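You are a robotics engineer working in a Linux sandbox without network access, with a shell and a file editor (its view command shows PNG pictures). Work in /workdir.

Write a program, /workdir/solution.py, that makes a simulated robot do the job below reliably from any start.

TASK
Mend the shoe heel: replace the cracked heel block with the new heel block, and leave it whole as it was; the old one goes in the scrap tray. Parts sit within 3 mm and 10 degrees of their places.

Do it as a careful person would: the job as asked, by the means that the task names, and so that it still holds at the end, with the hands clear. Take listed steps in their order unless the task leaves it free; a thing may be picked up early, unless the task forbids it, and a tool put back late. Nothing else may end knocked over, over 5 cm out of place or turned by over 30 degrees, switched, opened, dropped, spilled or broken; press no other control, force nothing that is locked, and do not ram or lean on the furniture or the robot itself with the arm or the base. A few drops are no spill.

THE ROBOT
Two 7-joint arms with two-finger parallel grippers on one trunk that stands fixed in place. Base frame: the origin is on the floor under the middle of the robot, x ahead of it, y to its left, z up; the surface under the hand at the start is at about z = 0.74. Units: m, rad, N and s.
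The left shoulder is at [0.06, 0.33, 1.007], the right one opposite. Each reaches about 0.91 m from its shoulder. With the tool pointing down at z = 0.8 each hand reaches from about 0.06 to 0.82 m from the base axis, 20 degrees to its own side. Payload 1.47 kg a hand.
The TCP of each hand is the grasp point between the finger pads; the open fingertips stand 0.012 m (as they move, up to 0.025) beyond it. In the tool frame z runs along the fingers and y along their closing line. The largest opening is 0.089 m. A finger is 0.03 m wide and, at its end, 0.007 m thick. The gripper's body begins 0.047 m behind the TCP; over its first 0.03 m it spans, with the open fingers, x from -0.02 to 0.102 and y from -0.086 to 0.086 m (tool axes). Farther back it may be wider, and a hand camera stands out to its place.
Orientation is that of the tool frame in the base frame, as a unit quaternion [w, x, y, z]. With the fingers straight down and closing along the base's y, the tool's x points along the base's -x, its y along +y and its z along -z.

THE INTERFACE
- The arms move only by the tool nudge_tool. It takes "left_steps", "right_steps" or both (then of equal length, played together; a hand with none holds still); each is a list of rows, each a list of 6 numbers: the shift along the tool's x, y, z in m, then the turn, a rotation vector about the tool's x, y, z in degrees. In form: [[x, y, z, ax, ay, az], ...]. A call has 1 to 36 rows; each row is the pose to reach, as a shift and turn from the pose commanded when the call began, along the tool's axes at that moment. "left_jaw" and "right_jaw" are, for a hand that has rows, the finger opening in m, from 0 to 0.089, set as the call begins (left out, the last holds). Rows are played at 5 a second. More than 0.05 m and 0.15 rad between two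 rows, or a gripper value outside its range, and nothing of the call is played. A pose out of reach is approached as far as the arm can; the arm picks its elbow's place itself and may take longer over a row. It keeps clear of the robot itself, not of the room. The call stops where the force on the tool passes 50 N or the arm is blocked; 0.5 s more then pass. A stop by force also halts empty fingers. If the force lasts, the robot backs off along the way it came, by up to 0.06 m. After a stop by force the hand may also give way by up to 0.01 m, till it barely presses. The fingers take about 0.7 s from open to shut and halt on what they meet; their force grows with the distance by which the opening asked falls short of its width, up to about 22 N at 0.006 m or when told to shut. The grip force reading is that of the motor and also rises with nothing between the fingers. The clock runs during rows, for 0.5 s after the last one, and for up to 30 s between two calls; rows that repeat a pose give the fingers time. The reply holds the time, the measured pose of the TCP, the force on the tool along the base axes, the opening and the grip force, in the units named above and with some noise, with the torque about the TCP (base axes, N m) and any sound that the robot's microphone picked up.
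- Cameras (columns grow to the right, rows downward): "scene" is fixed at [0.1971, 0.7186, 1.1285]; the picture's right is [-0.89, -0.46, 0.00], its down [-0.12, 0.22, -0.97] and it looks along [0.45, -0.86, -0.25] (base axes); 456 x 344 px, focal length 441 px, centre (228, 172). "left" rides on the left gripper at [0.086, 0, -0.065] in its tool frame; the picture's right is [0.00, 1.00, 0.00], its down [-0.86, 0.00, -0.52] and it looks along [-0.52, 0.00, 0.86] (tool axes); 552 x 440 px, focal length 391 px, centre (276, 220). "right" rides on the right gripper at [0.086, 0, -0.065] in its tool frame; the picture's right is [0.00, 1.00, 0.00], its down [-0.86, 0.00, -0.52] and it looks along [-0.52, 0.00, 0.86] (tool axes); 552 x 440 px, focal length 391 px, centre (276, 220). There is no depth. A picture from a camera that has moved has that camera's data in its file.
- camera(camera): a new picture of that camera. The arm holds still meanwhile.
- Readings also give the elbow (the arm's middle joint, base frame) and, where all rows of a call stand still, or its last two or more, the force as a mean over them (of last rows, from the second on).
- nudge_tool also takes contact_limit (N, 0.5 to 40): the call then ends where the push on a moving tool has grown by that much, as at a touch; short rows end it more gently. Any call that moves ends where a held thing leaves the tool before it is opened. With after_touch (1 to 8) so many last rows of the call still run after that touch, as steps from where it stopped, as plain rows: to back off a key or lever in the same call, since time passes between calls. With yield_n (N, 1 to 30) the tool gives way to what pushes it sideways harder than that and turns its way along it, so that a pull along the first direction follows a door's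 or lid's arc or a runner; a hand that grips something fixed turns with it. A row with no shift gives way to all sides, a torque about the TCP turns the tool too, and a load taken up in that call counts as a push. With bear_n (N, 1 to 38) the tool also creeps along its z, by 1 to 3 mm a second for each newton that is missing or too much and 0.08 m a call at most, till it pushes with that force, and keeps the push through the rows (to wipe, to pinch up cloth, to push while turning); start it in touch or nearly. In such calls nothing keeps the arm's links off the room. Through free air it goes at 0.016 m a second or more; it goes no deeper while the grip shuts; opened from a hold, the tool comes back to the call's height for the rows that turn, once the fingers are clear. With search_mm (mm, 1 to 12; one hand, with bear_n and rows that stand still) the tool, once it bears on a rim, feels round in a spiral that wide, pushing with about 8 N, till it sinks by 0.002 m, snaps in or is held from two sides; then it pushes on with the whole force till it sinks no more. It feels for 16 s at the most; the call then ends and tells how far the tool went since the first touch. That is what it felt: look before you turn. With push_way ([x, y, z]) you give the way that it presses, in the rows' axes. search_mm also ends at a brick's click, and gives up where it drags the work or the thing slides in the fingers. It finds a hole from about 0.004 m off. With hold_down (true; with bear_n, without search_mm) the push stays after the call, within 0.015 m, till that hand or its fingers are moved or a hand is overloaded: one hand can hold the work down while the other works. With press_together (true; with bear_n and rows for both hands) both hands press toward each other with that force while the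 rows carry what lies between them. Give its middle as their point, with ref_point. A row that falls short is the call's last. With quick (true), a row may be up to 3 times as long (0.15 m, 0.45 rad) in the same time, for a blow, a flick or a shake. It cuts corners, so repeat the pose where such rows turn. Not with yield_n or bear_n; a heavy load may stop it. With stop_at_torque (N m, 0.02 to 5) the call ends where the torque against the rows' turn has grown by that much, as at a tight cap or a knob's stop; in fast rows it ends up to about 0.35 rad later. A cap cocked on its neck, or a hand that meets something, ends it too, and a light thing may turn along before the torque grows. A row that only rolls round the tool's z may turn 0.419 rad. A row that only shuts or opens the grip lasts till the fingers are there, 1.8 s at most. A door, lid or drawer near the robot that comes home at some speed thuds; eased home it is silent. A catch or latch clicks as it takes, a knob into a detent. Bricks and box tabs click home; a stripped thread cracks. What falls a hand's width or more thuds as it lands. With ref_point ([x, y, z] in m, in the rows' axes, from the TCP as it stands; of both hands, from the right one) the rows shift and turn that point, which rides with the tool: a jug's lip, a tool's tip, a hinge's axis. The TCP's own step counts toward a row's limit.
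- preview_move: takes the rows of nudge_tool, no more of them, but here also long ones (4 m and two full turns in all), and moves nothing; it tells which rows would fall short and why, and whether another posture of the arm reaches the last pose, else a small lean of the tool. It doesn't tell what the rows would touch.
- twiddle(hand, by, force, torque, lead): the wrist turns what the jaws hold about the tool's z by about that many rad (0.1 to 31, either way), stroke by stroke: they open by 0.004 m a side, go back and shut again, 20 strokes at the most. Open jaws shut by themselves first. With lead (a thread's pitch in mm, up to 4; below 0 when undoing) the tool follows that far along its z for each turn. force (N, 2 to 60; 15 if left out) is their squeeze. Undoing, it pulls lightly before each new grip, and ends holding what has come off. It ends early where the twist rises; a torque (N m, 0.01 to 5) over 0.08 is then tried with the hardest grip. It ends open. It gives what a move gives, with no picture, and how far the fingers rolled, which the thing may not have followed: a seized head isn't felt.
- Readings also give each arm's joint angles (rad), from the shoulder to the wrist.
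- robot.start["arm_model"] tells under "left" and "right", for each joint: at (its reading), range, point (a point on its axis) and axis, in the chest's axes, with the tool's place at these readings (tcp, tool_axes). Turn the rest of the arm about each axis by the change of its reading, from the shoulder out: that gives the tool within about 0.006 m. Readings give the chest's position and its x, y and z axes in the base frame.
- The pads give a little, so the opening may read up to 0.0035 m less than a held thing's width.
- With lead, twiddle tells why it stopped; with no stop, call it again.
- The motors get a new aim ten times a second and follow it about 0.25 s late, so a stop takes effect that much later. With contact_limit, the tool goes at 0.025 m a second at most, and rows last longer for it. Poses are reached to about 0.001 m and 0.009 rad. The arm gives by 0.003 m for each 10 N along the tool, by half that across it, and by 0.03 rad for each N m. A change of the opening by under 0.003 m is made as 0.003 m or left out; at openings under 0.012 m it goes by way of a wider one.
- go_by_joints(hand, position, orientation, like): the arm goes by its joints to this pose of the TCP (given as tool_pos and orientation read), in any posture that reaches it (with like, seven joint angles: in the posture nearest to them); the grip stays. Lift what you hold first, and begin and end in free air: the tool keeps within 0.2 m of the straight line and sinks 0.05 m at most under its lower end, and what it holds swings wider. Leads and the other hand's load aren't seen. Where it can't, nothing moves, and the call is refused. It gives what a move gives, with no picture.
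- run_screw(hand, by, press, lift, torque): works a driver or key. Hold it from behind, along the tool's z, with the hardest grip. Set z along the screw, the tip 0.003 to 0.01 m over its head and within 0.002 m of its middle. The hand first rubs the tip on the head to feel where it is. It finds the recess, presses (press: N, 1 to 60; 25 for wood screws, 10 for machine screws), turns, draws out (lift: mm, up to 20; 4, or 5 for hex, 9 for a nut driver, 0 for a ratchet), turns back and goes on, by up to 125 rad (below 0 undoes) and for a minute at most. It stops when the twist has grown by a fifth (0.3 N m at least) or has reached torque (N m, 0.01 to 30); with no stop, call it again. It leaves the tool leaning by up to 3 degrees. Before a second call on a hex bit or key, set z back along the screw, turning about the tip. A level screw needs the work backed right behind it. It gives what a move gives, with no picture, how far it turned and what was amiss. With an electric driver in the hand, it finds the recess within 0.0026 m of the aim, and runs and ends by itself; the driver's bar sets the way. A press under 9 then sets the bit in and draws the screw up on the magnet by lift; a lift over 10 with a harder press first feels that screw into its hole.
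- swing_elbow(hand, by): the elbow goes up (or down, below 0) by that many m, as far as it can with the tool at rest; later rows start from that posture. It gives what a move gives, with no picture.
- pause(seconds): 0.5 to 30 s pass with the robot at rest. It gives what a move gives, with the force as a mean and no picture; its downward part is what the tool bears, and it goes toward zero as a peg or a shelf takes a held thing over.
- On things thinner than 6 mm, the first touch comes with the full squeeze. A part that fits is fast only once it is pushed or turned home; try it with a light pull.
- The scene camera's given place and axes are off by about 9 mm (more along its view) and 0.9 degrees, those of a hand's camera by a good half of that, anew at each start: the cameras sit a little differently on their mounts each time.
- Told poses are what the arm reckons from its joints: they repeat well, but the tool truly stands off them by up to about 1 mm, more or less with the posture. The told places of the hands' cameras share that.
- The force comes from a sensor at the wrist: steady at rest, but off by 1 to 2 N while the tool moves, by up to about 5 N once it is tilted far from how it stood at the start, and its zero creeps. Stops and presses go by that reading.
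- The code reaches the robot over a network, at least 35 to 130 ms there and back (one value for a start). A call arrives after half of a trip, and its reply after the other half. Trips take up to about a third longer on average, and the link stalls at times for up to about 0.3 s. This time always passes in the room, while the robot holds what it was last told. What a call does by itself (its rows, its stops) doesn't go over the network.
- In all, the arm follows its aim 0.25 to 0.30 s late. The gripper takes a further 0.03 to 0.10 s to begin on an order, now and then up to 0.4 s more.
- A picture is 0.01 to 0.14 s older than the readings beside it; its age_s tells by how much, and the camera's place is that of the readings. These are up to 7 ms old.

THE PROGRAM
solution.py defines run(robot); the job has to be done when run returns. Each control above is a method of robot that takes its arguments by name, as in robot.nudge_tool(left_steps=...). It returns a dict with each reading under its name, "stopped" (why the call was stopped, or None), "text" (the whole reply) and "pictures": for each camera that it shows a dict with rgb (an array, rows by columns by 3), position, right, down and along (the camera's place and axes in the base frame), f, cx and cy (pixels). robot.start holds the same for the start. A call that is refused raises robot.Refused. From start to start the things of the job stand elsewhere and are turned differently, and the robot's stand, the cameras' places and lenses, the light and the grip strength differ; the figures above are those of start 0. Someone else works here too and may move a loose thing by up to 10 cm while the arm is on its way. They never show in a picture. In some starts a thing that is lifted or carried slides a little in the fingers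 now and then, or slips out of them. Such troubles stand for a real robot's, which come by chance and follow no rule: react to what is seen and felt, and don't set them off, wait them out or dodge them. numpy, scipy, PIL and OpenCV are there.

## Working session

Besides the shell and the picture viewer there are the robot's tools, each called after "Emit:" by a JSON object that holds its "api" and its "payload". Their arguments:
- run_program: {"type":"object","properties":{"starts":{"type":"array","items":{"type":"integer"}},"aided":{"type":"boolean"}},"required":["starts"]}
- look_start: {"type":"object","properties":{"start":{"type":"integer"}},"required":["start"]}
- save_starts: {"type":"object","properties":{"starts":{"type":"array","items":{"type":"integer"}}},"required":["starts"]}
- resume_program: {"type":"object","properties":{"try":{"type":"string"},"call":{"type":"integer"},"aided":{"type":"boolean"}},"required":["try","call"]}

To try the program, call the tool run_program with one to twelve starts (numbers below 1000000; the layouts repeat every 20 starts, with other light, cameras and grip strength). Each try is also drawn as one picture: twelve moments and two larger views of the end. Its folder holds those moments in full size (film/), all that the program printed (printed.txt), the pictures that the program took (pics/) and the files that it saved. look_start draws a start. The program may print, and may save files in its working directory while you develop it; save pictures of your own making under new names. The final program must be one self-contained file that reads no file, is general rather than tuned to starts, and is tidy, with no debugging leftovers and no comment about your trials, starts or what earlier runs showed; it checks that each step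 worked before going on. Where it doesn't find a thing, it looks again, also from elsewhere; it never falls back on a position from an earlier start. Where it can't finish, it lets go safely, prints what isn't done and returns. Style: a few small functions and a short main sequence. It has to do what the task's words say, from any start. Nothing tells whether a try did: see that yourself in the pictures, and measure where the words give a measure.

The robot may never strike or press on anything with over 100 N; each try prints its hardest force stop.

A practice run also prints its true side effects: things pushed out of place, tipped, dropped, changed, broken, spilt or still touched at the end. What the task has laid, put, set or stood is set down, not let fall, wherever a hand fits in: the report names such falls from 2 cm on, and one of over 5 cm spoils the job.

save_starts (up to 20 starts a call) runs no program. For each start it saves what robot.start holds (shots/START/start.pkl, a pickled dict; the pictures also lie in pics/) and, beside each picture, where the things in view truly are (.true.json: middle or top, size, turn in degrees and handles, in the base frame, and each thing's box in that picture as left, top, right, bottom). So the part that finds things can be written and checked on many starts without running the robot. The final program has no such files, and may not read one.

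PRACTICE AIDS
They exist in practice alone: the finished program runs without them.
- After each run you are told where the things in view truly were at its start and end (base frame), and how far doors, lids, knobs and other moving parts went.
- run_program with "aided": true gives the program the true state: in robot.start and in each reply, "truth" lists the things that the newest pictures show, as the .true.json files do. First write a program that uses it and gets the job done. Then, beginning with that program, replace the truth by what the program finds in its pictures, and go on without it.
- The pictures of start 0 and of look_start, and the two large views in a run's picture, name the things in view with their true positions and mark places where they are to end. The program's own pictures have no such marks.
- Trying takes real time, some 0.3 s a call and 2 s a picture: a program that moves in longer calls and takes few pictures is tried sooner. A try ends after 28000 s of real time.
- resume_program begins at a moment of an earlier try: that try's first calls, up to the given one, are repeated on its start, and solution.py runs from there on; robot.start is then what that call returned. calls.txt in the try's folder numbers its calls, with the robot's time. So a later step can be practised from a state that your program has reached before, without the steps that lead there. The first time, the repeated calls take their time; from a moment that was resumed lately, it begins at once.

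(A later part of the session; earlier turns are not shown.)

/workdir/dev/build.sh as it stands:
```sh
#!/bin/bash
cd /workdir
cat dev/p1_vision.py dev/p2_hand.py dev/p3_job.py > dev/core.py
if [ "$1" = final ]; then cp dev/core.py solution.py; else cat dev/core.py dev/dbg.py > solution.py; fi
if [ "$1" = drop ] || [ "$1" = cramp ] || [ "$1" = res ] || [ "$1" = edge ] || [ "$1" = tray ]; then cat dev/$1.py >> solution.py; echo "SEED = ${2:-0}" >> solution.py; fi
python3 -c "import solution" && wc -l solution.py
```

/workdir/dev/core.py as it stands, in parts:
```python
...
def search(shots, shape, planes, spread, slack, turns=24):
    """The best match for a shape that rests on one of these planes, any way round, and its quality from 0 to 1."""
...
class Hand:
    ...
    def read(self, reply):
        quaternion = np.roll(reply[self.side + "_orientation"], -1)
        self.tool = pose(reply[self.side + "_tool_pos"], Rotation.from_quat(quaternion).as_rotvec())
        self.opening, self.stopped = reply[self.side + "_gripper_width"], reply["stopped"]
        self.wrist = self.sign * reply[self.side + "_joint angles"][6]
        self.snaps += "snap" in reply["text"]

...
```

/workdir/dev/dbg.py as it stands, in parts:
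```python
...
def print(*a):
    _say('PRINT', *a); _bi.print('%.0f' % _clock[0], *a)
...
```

Emit:
{"api": "run_program", "payload": {"starts": [173,174,175,176,177,178,179,180,181,182,183,184], "aided": true}}

```text
start 173: the program ran to its end; ended at 259 s after 130 calls; force stops 0; side effects: none; picture: runs/037_start173/film.png
truly, at the start (base frame, m): upturned shoe middle [0.546, -0.044, 0.823], turned -78.0 degrees; heel lift middle [0.529, 0.039, 0.847], turned -78.0 degrees; new heel block middle [0.447, -0.264, 0.76], turned 168.0 degrees; heel band middle [0.529, 0.039, 0.88], turned -78.0 degrees; rubber heel tip middle [0.529, 0.039, 0.891], turned -78.0 degrees; cracked heel block middle [0.529, 0.039, 0.863], turned -78.0 degrees; scrap tray top [0.506, 0.257, 0.756], turned -92.0 degrees; scrap tray middle [0.506, 0.257, 0.764], turned -92.0 degrees; heel work board middle [0.52, 0.057, 0.746], turned -92.0 degrees
truly, at the end (base frame, m): upturned shoe middle [0.546, -0.044, 0.823], turned -78.0 degrees; heel lift middle [0.529, 0.039, 0.847], turned -78.0 degrees; new heel block middle [0.529, 0.04, 0.863], turned -78.0 degrees; heel band middle [0.529, 0.039, 0.88], turned -76.0 degrees; rubber heel tip middle [0.529, 0.039, 0.891], turned -76.0 degrees; cracked heel block middle [0.506, 0.257, 0.768], turned -2.0 degrees; scrap tray top [0.506, 0.257, 0.756], turned -92.0 degrees
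167 Trying again: the heel band slipped out of the fingers.
252 The heel is mended.
t=258 calls=130 pics=32 elbows 0.38 0.35

start 174: the program ran to its end; ended at 222 s after 119 calls; force stops 0; side effects: none; picture: runs/037_start174/film.png
truly, at the start (base frame, m): upturned shoe middle [0.521, -0.073, 0.823], turned -59.0 degrees; heel lift middle [0.478, 0.0, 0.847], turned -59.0 degrees; new heel block middle [0.484, -0.37, 0.759], turned 102.0 degrees; heel band middle [0.478, 0.0, 0.88], turned -59.0 degrees; rubber heel tip middle [0.478, 0.0, 0.891], turned -59.0 degrees; cracked heel block middle [0.478, 0.0, 0.863], turned -59.0 degrees; scrap tray top [0.461, 0.161, 0.756], turned -86.0 degrees; scrap tray middle [0.461, 0.161, 0.764], turned -86.0 degrees; heel work board middle [0.494, -0.037, 0.746], turned -86.0 degrees
truly, at the end (base frame, m): upturned shoe middle [0.521, -0.073, 0.823], turned -59.0 degrees; heel lift middle [0.478, 0.0, 0.847], turned -59.0 degrees; new heel block middle [0.478, -0.001, 0.863], turned -58.0 degrees; heel band middle [0.478, -0.001, 0.88], turned -58.0 degrees; rubber heel tip middle [0.478, -0.001, 0.891], turned -59.0 degrees; cracked heel block middle [0.46, 0.161, 0.768], turned 4.0 degrees; scrap tray top [0.461, 0.161, 0.756], turned -86.0 degrees
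216 The heel is mended.
t=222 calls=119 pics=29 elbows 0.37 0.35

start 175: the program ran to its end; ended at 260 s after 137 calls; force stops 0; side effects: none; picture: runs/037_start175/film.png
truly, at the start (base frame, m): upturned shoe middle [0.566, 0.044, 0.823], turned -110.0 degrees; heel lift middle [0.595, 0.123, 0.847], turned -110.0 degrees; new heel block middle [0.533, -0.183, 0.759], turned 103.0 degrees; heel band middle [0.595, 0.123, 0.88], turned -110.0 degrees; rubber heel tip middle [0.595, 0.123, 0.891], turned -110.0 degrees; cracked heel block middle [0.595, 0.123, 0.863], turned -110.0 degrees; scrap tray top [0.534, 0.347, 0.756], turned -86.0 degrees; scrap tray middle [0.534, 0.347, 0.764], turned -86.0 degrees; heel work board middle [0.569, 0.149, 0.746], turned -86.0 degrees
truly, at the end (base frame, m): upturned shoe middle [0.567, 0.044, 0.823], turned -110.0 degrees; heel lift middle [0.595, 0.123, 0.847], turned -110.0 degrees; new heel block middle [0.595, 0.123, 0.863], turned -110.0 degrees; heel band middle [0.595, 0.123, 0.88], turned -109.0 degrees; rubber heel tip middle [0.595, 0.123, 0.891], turned -109.0 degrees; cracked heel block middle [0.536, 0.347, 0.768], turned 5.0 degrees; scrap tray top [0.534, 0.347, 0.756], turned -86.0 degrees; scrap tray middle [0.534, 0.347, 0.764], turned -86.0 degrees
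253 The heel is mended.
t=260 calls=137 pics=35 elbows 0.35 0.33

start 176: the program ran to its end; ended at 240 s after 129 calls; force stops 0; side effects: none; picture: runs/037_start176/film.png
truly, at the start (base frame, m): upturned shoe middle [0.692, -0.052, 0.823], turned -50.0 degrees; heel lift middle [0.637, 0.012, 0.847], turned -50.0 degrees; new heel block middle [0.583, -0.23, 0.764], turned 82.0 degrees; heel band middle [0.637, 0.012, 0.88], turned -50.0 degrees; rubber heel tip middle [0.637, 0.012, 0.891], turned -50.0 degrees; cracked heel block middle [0.637, 0.012, 0.863], turned -50.0 degrees; scrap tray top [0.652, 0.243, 0.756], turned -88.0 degrees
truly, at the end (base frame, m): upturned shoe middle [0.692, -0.052, 0.823], turned -50.0 degrees; heel lift middle [0.637, 0.012, 0.847], turned -49.0 degrees; new heel block middle [0.638, 0.012, 0.863], turned -50.0 degrees; heel band middle [0.637, 0.012, 0.88], turned -50.0 degrees; rubber heel tip middle [0.637, 0.012, 0.891], turned -49.0 degrees; cracked heel block middle [0.655, 0.243, 0.768], turned 2.0 degrees; scrap tray top [0.652, 0.243, 0.756], turned -88.0 degrees
36 Trying again: the rubber heel tip slipped out of the fingers.
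234 The heel is mended.
t=240 calls=129 pics=32 elbows 0.40 0.33

start 177: the program ran to its end; ended at 257 s after 131 calls; force stops 0; side effects: none; picture: runs/037_start177/film.png
truly, at the start (base frame, m): upturned shoe middle [0.632, -0.099, 0.823], turned -96.0 degrees; heel lift middle [0.641, -0.015, 0.847], turned -96.0 degrees; new heel block middle [0.517, -0.344, 0.764], turned 90.0 degrees; heel band middle [0.641, -0.015, 0.88], turned -96.0 degrees; rubber heel tip middle [0.641, -0.015, 0.891], turned -96.0 degrees; cracked heel block middle [0.641, -0.015, 0.863], turned -96.0 degrees; scrap tray top [0.494, 0.002, 0.756], turned -95.0 degrees; scrap tray middle [0.494, 0.002, 0.764], turned -95.0 degrees
truly, at the end (base frame, m): upturned shoe middle [0.632, -0.099, 0.823], turned -96.0 degrees; heel lift middle [0.641, -0.015, 0.847], turned -96.0 degrees; new heel block middle [0.642, -0.014, 0.863], turned -96.0 degrees; heel band middle [0.641, -0.015, 0.88], turned -95.0 degrees; rubber heel tip middle [0.641, -0.015, 0.891], turned -95.0 degrees; cracked heel block middle [0.494, 0.002, 0.768], turned 175.0 degrees; scrap tray top [0.494, 0.002, 0.756], turned -95.0 degrees
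159 Trying again: the heel band slipped out of the fingers.
251 The heel is mended.
t=257 calls=131 pics=33 elbows 0.32 0.43

start 178: the program ran to its end; ended at 245 s after 134 calls; force stops 0; side effects: none; picture: runs/037_start178/film.png
truly, at the start (base frame, m): upturned shoe middle [0.648, 0.093, 0.823], turned -83.0 degrees; heel lift middle [0.638, 0.177, 0.847], turned -83.0 degrees; new heel block middle [0.646, -0.248, 0.761], turned 18.0 degrees; heel band middle [0.638, 0.176, 0.88], turned -83.0 degrees; rubber heel tip middle [0.638, 0.176, 0.891], turned -83.0 degrees; cracked heel block middle [0.638, 0.177, 0.863], turned -83.0 degrees; scrap tray top [0.57, 0.268, 0.756], turned -84.0 degrees; scrap tray middle [0.57, 0.268, 0.764], turned -84.0 degrees
truly, at the end (base frame, m): upturned shoe middle [0.648, 0.093, 0.823], turned -83.0 degrees; heel lift middle [0.637, 0.176, 0.847], turned -83.0 degrees; new heel block middle [0.638, 0.176, 0.863], turned -83.0 degrees; heel band middle [0.638, 0.176, 0.88], turned -83.0 degrees; rubber heel tip middle [0.638, 0.176, 0.891], turned -82.0 degrees; cracked heel block middle [0.568, 0.267, 0.768], turned 6.0 degrees; scrap tray top [0.57, 0.268, 0.756], turned -84.0 degrees
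238 The heel is mended.
t=244 calls=134 pics=32 elbows 0.49 0.40

start 179: the program ran to its end; ended at 243 s after 120 calls; force stops 0; side effects: none; picture: runs/037_start179/film.png
truly, at the start (base frame, m): upturned shoe middle [0.536, 0.048, 0.823], turned -75.0 degrees; heel lift middle [0.515, 0.129, 0.847], turned -75.0 degrees; new heel block middle [0.423, -0.203, 0.761], turned -97.0 degrees; heel band middle [0.515, 0.129, 0.88], turned -75.0 degrees; rubber heel tip middle [0.515, 0.129, 0.891], turned -75.0 degrees; cracked heel block middle [0.515, 0.129, 0.863], turned -75.0 degrees; scrap tray top [0.503, 0.32, 0.756], turned -89.0 degrees; scrap tray middle [0.503, 0.32, 0.764], turned -89.0 degrees; heel work board middle [0.527, 0.121, 0.746], turned -89.0 degrees
truly, at the end (base frame, m): upturned shoe middle [0.536, 0.048, 0.823], turned -75.0 degrees; heel lift middle [0.515, 0.129, 0.847], turned -75.0 degrees; new heel block middle [0.515, 0.129, 0.863], turned -75.0 degrees; heel band middle [0.515, 0.129, 0.88], turned -74.0 degrees; rubber heel tip middle [0.515, 0.129, 0.891], turned -74.0 degrees; cracked heel block middle [0.503, 0.32, 0.768], turned 1.0 degrees; scrap tray top [0.503, 0.32, 0.756], turned -89.0 degrees; scrap tray middle [0.503, 0.32, 0.764], turned -89.0 degrees
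236 The heel is mended.
t=242 calls=120 pics=30 elbows 0.42 0.32

start 180: the program ran to its end; ended at 218 s after 118 calls; force stops 0; side effects: none; picture: runs/037_start180/film.png
truly, at the start (base frame, m): upturned shoe middle [0.538, -0.206, 0.823], turned -88.0 degrees; heel lift middle [0.536, -0.121, 0.847], turned -88.0 degrees; new heel block middle [0.594, -0.429, 0.752], turned -160.0 degrees; heel band middle [0.536, -0.121, 0.88], turned -88.0 degrees; rubber heel tip middle [0.536, -0.121, 0.891], turned -88.0 degrees; cracked heel block middle [0.536, -0.121, 0.863], turned -88.0 degrees; scrap tray top [0.49, 0.1, 0.756], turned -85.0 degrees; scrap tray middle [0.49, 0.1, 0.764], turned -85.0 degrees; heel work board middle [0.529, -0.097, 0.746], turned -85.0 degrees
truly, at the end (base frame, m): upturned shoe middle [0.538, -0.206, 0.823], turned -88.0 degrees; heel lift middle [0.536, -0.121, 0.847], turned -88.0 degrees; new heel block middle [0.536, -0.121, 0.863], turned -88.0 degrees; heel band middle [0.536, -0.121, 0.88], turned -88.0 degrees; rubber heel tip middle [0.536, -0.122, 0.891], turned -88.0 degrees; cracked heel block middle [0.491, 0.1, 0.768], turned 6.0 degrees; scrap tray top [0.49, 0.1, 0.756], turned -85.0 degrees
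211 The heel is mended.
t=218 calls=118 pics=29 elbows 0.35 0.38

start 181: the program ran to its end; ended at 212 s after 113 calls; force stops 0; side effects: none; picture: runs/037_start181/film.png
truly, at the start (base frame, m): upturned shoe middle [0.51, -0.022, 0.823], turned -105.0 degrees; heel lift middle [0.532, 0.06, 0.847], turned -105.0 degrees; new heel block middle [0.362, -0.234, 0.761], turned 91.0 degrees; heel band middle [0.532, 0.06, 0.88], turned -105.0 degrees; rubber heel tip middle [0.532, 0.06, 0.891], turned -105.0 degrees; cracked heel block middle [0.532, 0.06, 0.863], turned -105.0 degrees; scrap tray top [0.466, 0.263, 0.756], turned -89.0 degrees; heel work board middle [0.489, 0.064, 0.746], turned -89.0 degrees; scrap tray middle [0.466, 0.263, 0.764], turned -89.0 degrees
truly, at the end (base frame, m): upturned shoe middle [0.511, -0.022, 0.823], turned -105.0 degrees; heel lift middle [0.532, 0.06, 0.847], turned -105.0 degrees; new heel block middle [0.533, 0.06, 0.863], turned -105.0 degrees; heel band middle [0.533, 0.06, 0.88], turned -105.0 degrees; rubber heel tip middle [0.532, 0.06, 0.891], turned -104.0 degrees; cracked heel block middle [0.468, 0.263, 0.768], turned 1.0 degrees; scrap tray top [0.466, 0.263, 0.756], turned -89.0 degrees; scrap tray middle [0.466, 0.263, 0.764], turned -89.0 degrees
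206 The heel is mended.
t=212 calls=113 pics=29 elbows 0.37 0.28

start 182: the program ran to its end; ended at 218 s after 119 calls; force stops 0; side effects: none; picture: runs/037_start182/film.png
truly, at the start (base frame, m): upturned shoe middle [0.623, -0.011, 0.823], turned -75.0 degrees; heel lift middle [0.602, 0.071, 0.847], turned -75.0 degrees; new heel block middle [0.53, -0.311, 0.764], turned -77.0 degrees; heel band middle [0.602, 0.071, 0.88], turned -75.0 degrees; rubber heel tip middle [0.602, 0.071, 0.891], turned -75.0 degrees; cracked heel block middle [0.602, 0.071, 0.863], turned -75.0 degrees; scrap tray top [0.576, 0.177, 0.756], turned -88.0 degrees; scrap tray middle [0.576, 0.177, 0.764], turned -88.0 degrees
truly, at the end (base frame, m): upturned shoe middle [0.624, -0.011, 0.823], turned -75.0 degrees; heel lift middle [0.602, 0.071, 0.847], turned -75.0 degrees; new heel block middle [0.602, 0.07, 0.863], turned -76.0 degrees; heel band middle [0.602, 0.07, 0.88], turned -76.0 degrees; rubber heel tip middle [0.602, 0.071, 0.891], turned -75.0 degrees; cracked heel block middle [0.576, 0.178, 0.768], turned 3.0 degrees; scrap tray top [0.576, 0.177, 0.756], turned -88.0 degrees
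212 The heel is mended.
t=218 calls=119 pics=29 elbows 0.36 0.39

start 183: the program ran to its end; ended at 251 s after 130 calls; force stops 0; side effects: none; picture: runs/037_start183/film.png
truly, at the start (base frame, m): upturned shoe middle [0.63, 0.02, 0.823], turned -89.0 degrees; heel lift middle [0.63, 0.104, 0.847], turned -89.0 degrees; new heel block middle [0.63, -0.325, 0.752], turned -52.0 degrees; heel band middle [0.63, 0.104, 0.88], turned -89.0 degrees; rubber heel tip middle [0.63, 0.104, 0.891], turned -89.0 degrees; cracked heel block middle [0.63, 0.104, 0.863], turned -89.0 degrees; scrap tray top [0.61, 0.214, 0.756], turned -91.0 degrees; scrap tray middle [0.61, 0.214, 0.764], turned -91.0 degrees; heel work board middle [0.627, 0.014, 0.746], turned -91.0 degrees
truly, at the end (base frame, m): upturned shoe middle [0.63, 0.02, 0.823], turned -89.0 degrees; heel lift middle [0.629, 0.104, 0.847], turned -90.0 degrees; new heel block middle [0.63, 0.104, 0.863], turned -90.0 degrees; heel band middle [0.63, 0.104, 0.88], turned -90.0 degrees; rubber heel tip middle [0.63, 0.104, 0.891], turned -90.0 degrees; cracked heel block middle [0.611, 0.213, 0.768], turned -1.0 degrees; scrap tray top [0.61, 0.214, 0.756], turned -91.0 degrees
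245 The heel is mended.
t=251 calls=130 pics=32 elbows 0.51 0.37

start 184: the program ran to its end; ended at 249 s after 131 calls; force stops 0; side effects: none; picture: runs/037_start184/film.png
truly, at the start (base frame, m): upturned shoe middle [0.685, 0.125, 0.823], turned -56.0 degrees; heel lift middle [0.638, 0.195, 0.847], turned -56.0 degrees; new heel block middle [0.681, -0.232, 0.752], turned 95.0 degrees; heel band middle [0.638, 0.195, 0.88], turned -56.0 degrees; rubber heel tip middle [0.638, 0.195, 0.891], turned -56.0 degrees; cracked heel block middle [0.638, 0.195, 0.863], turned -56.0 degrees; scrap tray top [0.673, 0.357, 0.756], turned -92.0 degrees; scrap tray middle [0.673, 0.357, 0.764], turned -92.0 degrees; heel work board middle [0.686, 0.156, 0.746], turned -92.0 degrees
truly, at the end (base frame, m): upturned shoe middle [0.685, 0.125, 0.823], turned -56.0 degrees; heel lift middle [0.638, 0.195, 0.847], turned -56.0 degrees; new heel block middle [0.638, 0.195, 0.863], turned -55.0 degrees; heel band middle [0.638, 0.195, 0.88], turned -55.0 degrees; rubber heel tip middle [0.638, 0.195, 0.891], turned -55.0 degrees; cracked heel block middle [0.669, 0.357, 0.768], turned -2.0 degrees; scrap tray top [0.673, 0.357, 0.756], turned -92.0 degrees
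243 The heel is mended.
t=249 calls=131 pics=32 elbows 0.53 0.32
```

```bash
cd /workdir && cat > dev/t52.py <<'EOF'
import re,glob,sys,numpy as np,collections
S=collections.defaultdict(list)
for f in sorted(glob.glob('runs/0[3-9]*/log.txt')):
    if int(f[5:8])<int(sys.argv[1]) or '035_start165' in f: continue
    ctx='survey'; lines=open(f).read().split('\n'); prev=''
    for k,l in enumerate(lines):
        if 'DROP' in l or 'PRINT Trying' in l: break
        m=re.search(r'>> (pick|straddle|scrap|mount|set_down|on_heel|park)',l)
        if m: ctx=m[1]
        m=re.search(r'(match|search) (.*?) (black|gold|red|grey|brown|green) .*?q ([\d.]+)(.*)',l)
        if m:
            if 'match heel ' in l and k+1<len(lines) and 'match heel ' in lines[k+1] and m[2]=='heel': continue
            e=re.search(r'ERR (\S+) (\S+) (\S+)',m[5]); err=np.hypot(float(e[1]),float(e[2])) if e else 0
            S[ctx,m[1],m[2],m[3]].append((float(m[4]),err,f[5:-8]))
for k,v in sorted(S.items()):
    good=[x for x in v if x[1]<12]; q=np.array([x[0] for x in good] or [0]); e=np.array([x[1] for x in good] or [0])
    print(*k,'n',len(v),'far',len(v)-len(good),'q',np.percentile(q,[0,5,50]).round(2),'err',np.percentile(e,[50,100]).round(1),min(good)[2] if good else '')
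EOF
python3 dev/t52.py 31; python3 dev/t36.py 31 | tail -8 | cut -c1-250
```

```text
mount match heel brown n 30 far 0 q [0.59 0.62 0.81] err [1.1 2.8] 037_start181
mount match heel gold n 46 far 0 q [0.7  0.73 0.84] err [0.9 2. ] 037_start184
mount match heel red n 46 far 0 q [0.69 0.73 0.88] err [0.9 2.3] 031_start129
on_heel match heel black n 23 far 0 q [0.56 0.67 0.75] err [0.9 2.1] 032_start139
on_heel match heel gold n 23 far 0 q [0.77 0.77 0.88] err [0.8 2. ] 032_start137
on_heel match heel red n 30 far 0 q [0.71 0.73 0.83] err [0.9 3. ] 037_start174
pick match heel black n 70 far 0 q [0.55 0.68 0.78] err [0.6 2.2] 032_start139
pick match heel gold n 56 far 0 q [0.77 0.82 0.86] err [0.8 2.6] 031_start120
pick match heel grey n 47 far 0 q [0.75 0.77 0.81] err [0.6 2. ] 037_start173
pick match heel band gold n 30 far 0 q [0.9  0.91 0.94] err [0.6 1.7] 037_start173
pick match new heel block red n 52 far 2 q [0.58 0.71 0.89] err [0.5 2.7] 037_start175
pick match rubber heel tip black n 23 far 0 q [0.61 0.67 0.87] err [0.7 1.4] 032_start135
pick search new heel block red n 2 far 0 q [0.55 0.57 0.72] err [5.2 9.2] 037_start179
scrap match scrap tray green n 37 far 1 q [0.63 0.66 0.74] err [0.9 3. ] 032_start136
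set_down match cracked heel block grey n 35 far 0 q [0.71 0.78 0.85] err [0.8 1.5] 032_start135
set_down match scrap tray green n 35 far 0 q [0.49 0.64 0.74] err [1.6 3.4] 037_start181
straddle match heel black n 69 far 0 q [0.58 0.62 0.69] err [0.8 2.1] 032_start139
straddle match heel gold n 56 far 0 q [0.69 0.74 0.81] err [0.6 1.9] 031_start125
straddle match heel grey n 47 far 0 q [0.59 0.63 0.75] err [0.5 1.6] 037_start178
straddle match heel band gold n 30 far 2 q [0.82 0.88 0.92] err [0.6 1.6] 031_start120
straddle match new heel block red n 48 far 1 q [0.72 0.84 0.87] err [0.7 2.3] 032_start139
straddle match rubber heel tip black n 23 far 0 q [0.35 0.39 0.73] err [0.7 1.7] 032_start135
survey search heel black n 69 far 0 q [0.5  0.6  0.81] err [1.5 4.2] 035_start156
survey search new heel block red n 69 far 0 q [0.45 0.54 0.72] err [1.9 6.2] 036_start167
survey search scrap tray green n 69 far 0 q [0.54 0.56 0.66] err [0.  3.3] 032_start135
033_start145 red 39.6 [0.7 0.7 0.2] [-0.2  0.6 -0.3] [0.9 0.1 0.4]
034_start152 gold 11.8 [ 0.2 -0.1 -0.1] [ 0.3 -0.3 -0.1] [-0.   0.2 -0. ]
034_start154 black 2.6 [-0.4  0.1  0.1] [ 0.2 -0.3  1.9] [-0.6  0.5 -1.8]
034_start156 black 5.1 [ 1.   0.2 -0.7] [ 1.3 -0.2 -0.7] [-0.3  0.4 -0. ]
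035_start164 red 36.1 [1.2 0.  1.1] [0.5 0.6 0.5] [ 0.8 -0.6  0.6]
035_start165 black 4.6 [ 0.3 -1.4 -0.4] [-0.7 -1.2 -0.8] [ 1.  -0.2  0.3]
037_start178 red -0.4 [2.5 0.3 0.2] [ 0.2 -0.4 -0.5] [2.3 0.6 0.7]
037_start178 gold 11.5 [1.8 0.9 0.1] [1.5 0.  0.3] [ 0.3  0.9 -0.1]
```

```bash
cd /workdir && dev/build.sh final && python3 -m pyflakes solution.py 2>&1 | head; grep -n "print(\|open(\|truth\|import " solution.py; grep -n "#" solution.py | grep -v -- "-----" | cut -c1-150; cp solution.py dev/final_v3.py
```

```text
1102 solution.py
python3.13: No module named pyflakes
5:from collections import namedtuple
6:from contextlib import suppress
7:from itertools import chain
9:import cv2
10:import numpy as np
11:from numpy.linalg import inv, norm
12:from scipy.ndimage import maximum_filter1d
13:from scipy.spatial.transform import Rotation
1058:                print(f"Trying again: {mishap}.")
1099:        print("The heel is mended.")
1101:        print(f"Stopped: {reason}. Not done: {', '.join(step[0] for step in steps)}.")
25:# Boxes to keep clear of, as middle and size: the leaning leaflet from the board, the rest from the floor under the heel.
31:# seat: height of the part's middle on the heel; grip: height of the fingertips over its underside.
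39:# Ranges of brightness (as a share of the picture's bright parts), of red / green and of green / blue. Red glares pink.
49:# How far a fit may shift along x, y, z and turn about them.
56:# Where a hand looks over the bench from, and its heading in degrees.
146:# An edge sample is four vectors: point, direction, and the normals of the two faces that meet there.
147:# face: points that show the colour; stances: the poses in which the thing can rest on a plane; lean: how far off them.
391:    # It may have been moved between the pictures, so the last one alone has to bear the match out.
470:        # The robot takes the pose reached as the commanded one: wholly when it is far off, else in part.
684:        # The bare lift hardly shows against the sole, so it keeps the heading that the whole heel gave.
701:        # Any straight edge looks much like a part that is seen edge on.
783:        # A part may lie on the foot of the shoe's stand, but a black one doesn't show there.
1013:        # A search that has found the post ends with a stop.
```

Emit:
{"api": "run_program", "payload": {"starts": [205,206,207,208,209,210,211,212,213,214]}}

```text
start 205: the program ran to its end; ended at 217 s after 119 calls; force stops 0; side effects: none; picture: runs/038_start205/film.png
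truly, at the start (base frame, m): upturned shoe middle [0.498, 0.045, 0.823], turned -115.0 degrees; heel lift middle [0.533, 0.122, 0.847], turned -115.0 degrees; new heel block middle [0.411, -0.258, 0.761], turned -83.0 degrees; heel band middle [0.533, 0.121, 0.88], turned -115.0 degrees; rubber heel tip middle [0.533, 0.121, 0.891], turned -115.0 degrees; cracked heel block middle [0.533, 0.122, 0.863], turned -115.0 degrees; scrap tray top [0.457, 0.264, 0.756], turned -89.0 degrees; scrap tray middle [0.457, 0.264, 0.764], turned -89.0 degrees; heel work board middle [0.482, 0.065, 0.746], turned -89.0 degrees; heel leaflet middle [0.745, 0.227, 0.873], turned -86.0 degrees
truly, at the end (base frame, m): upturned shoe middle [0.498, 0.045, 0.823], turned -115.0 degrees; heel lift middle [0.533, 0.122, 0.847], turned -115.0 degrees; new heel block middle [0.533, 0.122, 0.863], turned -115.0 degrees; heel band middle [0.534, 0.121, 0.88], turned -116.0 degrees; rubber heel tip middle [0.533, 0.121, 0.891], turned -116.0 degrees; cracked heel block middle [0.457, 0.264, 0.768], turned 2.0 degrees; scrap tray top [0.457, 0.264, 0.756], turned -89.0 degrees; scrap tray middle [0.457, 0.264, 0.764], turned -89.0 degrees
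The heel is mended.

start 206: the program ran to its end; ended at 262 s after 132 calls; force stops 0; side effects: none; picture: runs/038_start206/film.png
truly, at the start (base frame, m): upturned shoe middle [0.64, 0.03, 0.823], turned -85.0 degrees; heel lift middle [0.633, 0.114, 0.847], turned -85.0 degrees; new heel block middle [0.611, -0.28, 0.759], turned 48.0 degrees; heel band middle [0.633, 0.114, 0.88], turned -85.0 degrees; rubber heel tip middle [0.633, 0.114, 0.891], turned -85.0 degrees; cracked heel block middle [0.633, 0.114, 0.863], turned -85.0 degrees; scrap tray top [0.653, 0.251, 0.756], turned -88.0 degrees; heel work board middle [0.682, 0.052, 0.746], turned -88.0 degrees
truly, at the end (base frame, m): upturned shoe middle [0.64, 0.03, 0.823], turned -85.0 degrees; heel lift middle [0.633, 0.114, 0.847], turned -85.0 degrees; new heel block middle [0.633, 0.114, 0.863], turned -85.0 degrees; heel band middle [0.633, 0.114, 0.88], turned -85.0 degrees; rubber heel tip middle [0.633, 0.114, 0.891], turned -84.0 degrees; cracked heel block middle [0.655, 0.251, 0.768], turned 3.0 degrees; scrap tray top [0.653, 0.251, 0.756], turned -88.0 degrees
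The heel is mended.

start 207: the program ran to its end; ended at 210 s after 117 calls; force stops 0; side effects: none; picture: runs/038_start207/film.png
truly, at the start (base frame, m): upturned shoe middle [0.449, -0.052, 0.823], turned -115.0 degrees; heel lift middle [0.485, 0.025, 0.847], turned -115.0 degrees; new heel block middle [0.488, -0.302, 0.764], turned 131.0 degrees; heel band middle [0.485, 0.025, 0.88], turned -115.0 degrees; rubber heel tip middle [0.485, 0.024, 0.891], turned -115.0 degrees; cracked heel block middle [0.485, 0.025, 0.863], turned -115.0 degrees; scrap tray top [0.438, 0.191, 0.756], turned -86.0 degrees; scrap tray middle [0.438, 0.191, 0.764], turned -86.0 degrees; heel work board middle [0.472, -0.007, 0.746], turned -86.0 degrees; heel leaflet middle [0.78, 0.116, 0.873], turned -92.0 degrees
truly, at the end (base frame, m): upturned shoe middle [0.449, -0.052, 0.823], turned -115.0 degrees; heel lift middle [0.486, 0.024, 0.847], turned -116.0 degrees; new heel block middle [0.486, 0.025, 0.863], turned -116.0 degrees; heel band middle [0.486, 0.024, 0.88], turned -115.0 degrees; rubber heel tip middle [0.486, 0.024, 0.891], turned -115.0 degrees; cracked heel block middle [0.437, 0.19, 0.768], turned 4.0 degrees; scrap tray top [0.438, 0.191, 0.756], turned -86.0 degrees
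The heel is mended.

start 208: the program ran to its end; ended at 474 s after 183 calls; force stops 0; side effects: none; picture: runs/038_start208/film.png
truly, at the start (base frame, m): upturned shoe middle [0.568, -0.006, 0.823], turned -73.0 degrees; heel lift middle [0.543, 0.075, 0.847], turned -73.0 degrees; new heel block middle [0.558, -0.171, 0.764], turned -109.0 degrees; heel band middle [0.543, 0.075, 0.88], turned -73.0 degrees; rubber heel tip middle [0.543, 0.075, 0.891], turned -73.0 degrees; cracked heel block middle [0.543, 0.075, 0.863], turned -73.0 degrees; scrap tray top [0.523, 0.294, 0.756], turned -89.0 degrees; heel work board middle [0.548, 0.095, 0.746], turned -89.0 degrees
truly, at the end (base frame, m): upturned shoe middle [0.568, -0.006, 0.823], turned -73.0 degrees; heel lift middle [0.543, 0.075, 0.847], turned -73.0 degrees; new heel block middle [0.544, 0.076, 0.863], turned -74.0 degrees; heel band middle [0.544, 0.075, 0.88], turned -72.0 degrees; rubber heel tip middle [0.544, 0.075, 0.891], turned -72.0 degrees; cracked heel block middle [0.525, 0.294, 0.768], turned 3.0 degrees; scrap tray top [0.523, 0.294, 0.756], turned -89.0 degrees
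Trying again: the heel band slipped out of the fingers.
Trying again: the heel band slipped out of the fingers.
Trying again: the heel band slipped out of the fingers.
Trying again: the heel band couldn't be pulled clear.
Trying again: the heel band has moved.
The heel is mended.

start 209: the program ran to its end; ended at 216 s after 118 calls; force stops 0; side effects: none; picture: runs/038_start209/film.png
truly, at the start (base frame, m): upturned shoe middle [0.551, -0.086, 0.823], turned -77.0 degrees; heel lift middle [0.532, -0.004, 0.847], turned -77.0 degrees; new heel block middle [0.447, -0.367, 0.761], turned -130.0 degrees; heel band middle [0.532, -0.004, 0.88], turned -77.0 degrees; rubber heel tip middle [0.532, -0.004, 0.891], turned -77.0 degrees; cracked heel block middle [0.532, -0.004, 0.863], turned -77.0 degrees; scrap tray top [0.535, 0.158, 0.756], turned -90.0 degrees; scrap tray middle [0.535, 0.158, 0.764], turned -90.0 degrees
truly, at the end (base frame, m): upturned shoe middle [0.551, -0.086, 0.823], turned -77.0 degrees; heel lift middle [0.532, -0.004, 0.847], turned -77.0 degrees; new heel block middle [0.533, -0.003, 0.863], turned -77.0 degrees; heel band middle [0.533, -0.004, 0.88], turned -77.0 degrees; rubber heel tip middle [0.533, -0.004, 0.891], turned -77.0 degrees; cracked heel block middle [0.535, 0.157, 0.768], turned 0.0 degrees; scrap tray top [0.535, 0.158, 0.756], turned -90.0 degrees
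The heel is mended.

start 210: the program ran to its end; ended at 256 s after 134 calls; force stops 0; side effects: none; picture: runs/038_start210/film.png
truly, at the start (base frame, m): upturned shoe middle [0.583, 0.006, 0.823], turned -108.0 degrees; heel lift middle [0.61, 0.086, 0.847], turned -108.0 degrees; new heel block middle [0.536, -0.229, 0.764], turned 17.0 degrees; heel band middle [0.61, 0.086, 0.88], turned -108.0 degrees; rubber heel tip middle [0.61, 0.086, 0.891], turned -108.0 degrees; cracked heel block middle [0.61, 0.086, 0.863], turned -108.0 degrees; scrap tray top [0.61, 0.252, 0.756], turned -94.0 degrees; scrap tray middle [0.61, 0.252, 0.764], turned -94.0 degrees; heel work board middle [0.614, 0.051, 0.746], turned -94.0 degrees
truly, at the end (base frame, m): upturned shoe middle [0.584, 0.005, 0.823], turned -108.0 degrees; heel lift middle [0.61, 0.086, 0.847], turned -108.0 degrees; new heel block middle [0.611, 0.086, 0.863], turned -108.0 degrees; heel band middle [0.61, 0.085, 0.88], turned -108.0 degrees; rubber heel tip middle [0.61, 0.086, 0.891], turned -107.0 degrees; cracked heel block middle [0.613, 0.252, 0.768], turned -4.0 degrees; scrap tray top [0.61, 0.252, 0.756], turned -94.0 degrees
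The heel is mended.

start 211: the program ran to its end; ended at 252 s after 145 calls; force stops 0; side effects: none; picture: runs/038_start211/film.png
truly, at the start (base frame, m): upturned shoe middle [0.646, 0.046, 0.823], turned -92.0 degrees; heel lift middle [0.649, 0.13, 0.847], turned -92.0 degrees; new heel block middle [0.622, -0.216, 0.76], turned 30.0 degrees; heel band middle [0.649, 0.13, 0.88], turned -92.0 degrees; rubber heel tip middle [0.649, 0.13, 0.891], turned -92.0 degrees; cracked heel block middle [0.649, 0.13, 0.863], turned -92.0 degrees; scrap tray top [0.515, -0.006, 0.755], turned -77.0 degrees; scrap tray middle [0.513, -0.006, 0.764], turned -77.0 degrees
truly, at the end (base frame, m): upturned shoe middle [0.646, 0.046, 0.823], turned -92.0 degrees; heel lift middle [0.649, 0.13, 0.847], turned -92.0 degrees; new heel block middle [0.649, 0.13, 0.863], turned -92.0 degrees; heel band middle [0.649, 0.13, 0.88], turned -91.0 degrees; rubber heel tip middle [0.649, 0.13, 0.891], turned -91.0 degrees; cracked heel block middle [0.504, -0.009, 0.766], turned 13.0 degrees; scrap tray top [0.514, -0.006, 0.755], turned -77.0 degrees
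Trying again: the rubber heel tip slipped out of the fingers.
The heel is mended.

start 212: the program ran to its end; ended at 210 s after 119 calls; force stops 0; side effects: none; picture: runs/038_start212/film.png
truly, at the start (base frame, m): upturned shoe middle [0.522, -0.037, 0.823], turned -72.0 degrees; heel lift middle [0.496, 0.043, 0.847], turned -72.0 degrees; new heel block middle [0.432, -0.278, 0.758], turned 45.0 degrees; heel band middle [0.496, 0.043, 0.88], turned -72.0 degrees; rubber heel tip middle [0.496, 0.043, 0.891], turned -72.0 degrees; cracked heel block middle [0.496, 0.043, 0.863], turned -72.0 degrees; scrap tray top [0.5, 0.26, 0.756], turned -90.0 degrees; scrap tray middle [0.5, 0.26, 0.764], turned -90.0 degrees; heel work board middle [0.52, 0.06, 0.746], turned -90.0 degrees; heel leaflet middle [0.787, 0.248, 0.873], turned -96.0 degrees
truly, at the end (base frame, m): upturned shoe middle [0.522, -0.037, 0.823], turned -72.0 degrees; heel lift middle [0.496, 0.043, 0.847], turned -72.0 degrees; new heel block middle [0.496, 0.043, 0.863], turned -73.0 degrees; heel band middle [0.496, 0.043, 0.88], turned -73.0 degrees; rubber heel tip middle [0.496, 0.043, 0.891], turned -72.0 degrees; cracked heel block middle [0.502, 0.26, 0.768], turned 1.0 degrees; scrap tray top [0.5, 0.26, 0.756], turned -90.0 degrees
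The heel is mended.

start 213: the program ran to its end; ended at 282 s after 140 calls; force stops 0; side effects: none; picture: runs/038_start213/film.png
truly, at the start (base frame, m): upturned shoe middle [0.546, -0.044, 0.823], turned -78.0 degrees; heel lift middle [0.529, 0.039, 0.847], turned -78.0 degrees; new heel block middle [0.447, -0.264, 0.76], turned 168.0 degrees; heel band middle [0.529, 0.039, 0.88], turned -78.0 degrees; rubber heel tip middle [0.529, 0.039, 0.891], turned -78.0 degrees; cracked heel block middle [0.529, 0.039, 0.863], turned -78.0 degrees; scrap tray top [0.506, 0.257, 0.756], turned -92.0 degrees; scrap tray middle [0.506, 0.257, 0.764], turned -92.0 degrees; heel work board middle [0.52, 0.057, 0.746], turned -92.0 degrees
truly, at the end (base frame, m): upturned shoe middle [0.546, -0.044, 0.823], turned -78.0 degrees; heel lift middle [0.529, 0.039, 0.847], turned -78.0 degrees; new heel block middle [0.529, 0.039, 0.863], turned -79.0 degrees; heel band middle [0.529, 0.039, 0.88], turned -79.0 degrees; rubber heel tip middle [0.529, 0.039, 0.891], turned -78.0 degrees; cracked heel block middle [0.504, 0.256, 0.768], turned 0.0 degrees; scrap tray top [0.506, 0.257, 0.756], turned -92.0 degrees
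Trying again: the heel band slipped out of the fingers.
The heel is mended.

start 214: the program ran to its end; ended at 216 s after 119 calls; force stops 0; side effects: none; picture: runs/038_start214/film.png
truly, at the start (base frame, m): upturned shoe middle [0.521, -0.073, 0.823], turned -59.0 degrees; heel lift middle [0.478, 0.0, 0.847], turned -59.0 degrees; new heel block middle [0.484, -0.37, 0.759], turned 102.0 degrees; heel band middle [0.478, 0.0, 0.88], turned -59.0 degrees; rubber heel tip middle [0.478, 0.0, 0.891], turned -59.0 degrees; cracked heel block middle [0.478, 0.0, 0.863], turned -59.0 degrees; scrap tray top [0.461, 0.161, 0.756], turned -86.0 degrees; scrap tray middle [0.461, 0.161, 0.764], turned -86.0 degrees; heel work board middle [0.494, -0.037, 0.746], turned -86.0 degrees
truly, at the end (base frame, m): upturned shoe middle [0.521, -0.073, 0.823], turned -59.0 degrees; heel lift middle [0.478, -0.001, 0.847], turned -59.0 degrees; new heel block middle [0.478, -0.001, 0.863], turned -59.0 degrees; heel band middle [0.478, 0.0, 0.88], turned -59.0 degrees; rubber heel tip middle [0.478, -0.001, 0.891], turned -60.0 degrees; cracked heel block middle [0.46, 0.16, 0.768], turned 4.0 degrees; scrap tray top [0.461, 0.161, 0.756], turned -86.0 degrees
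The heel is mended.
```

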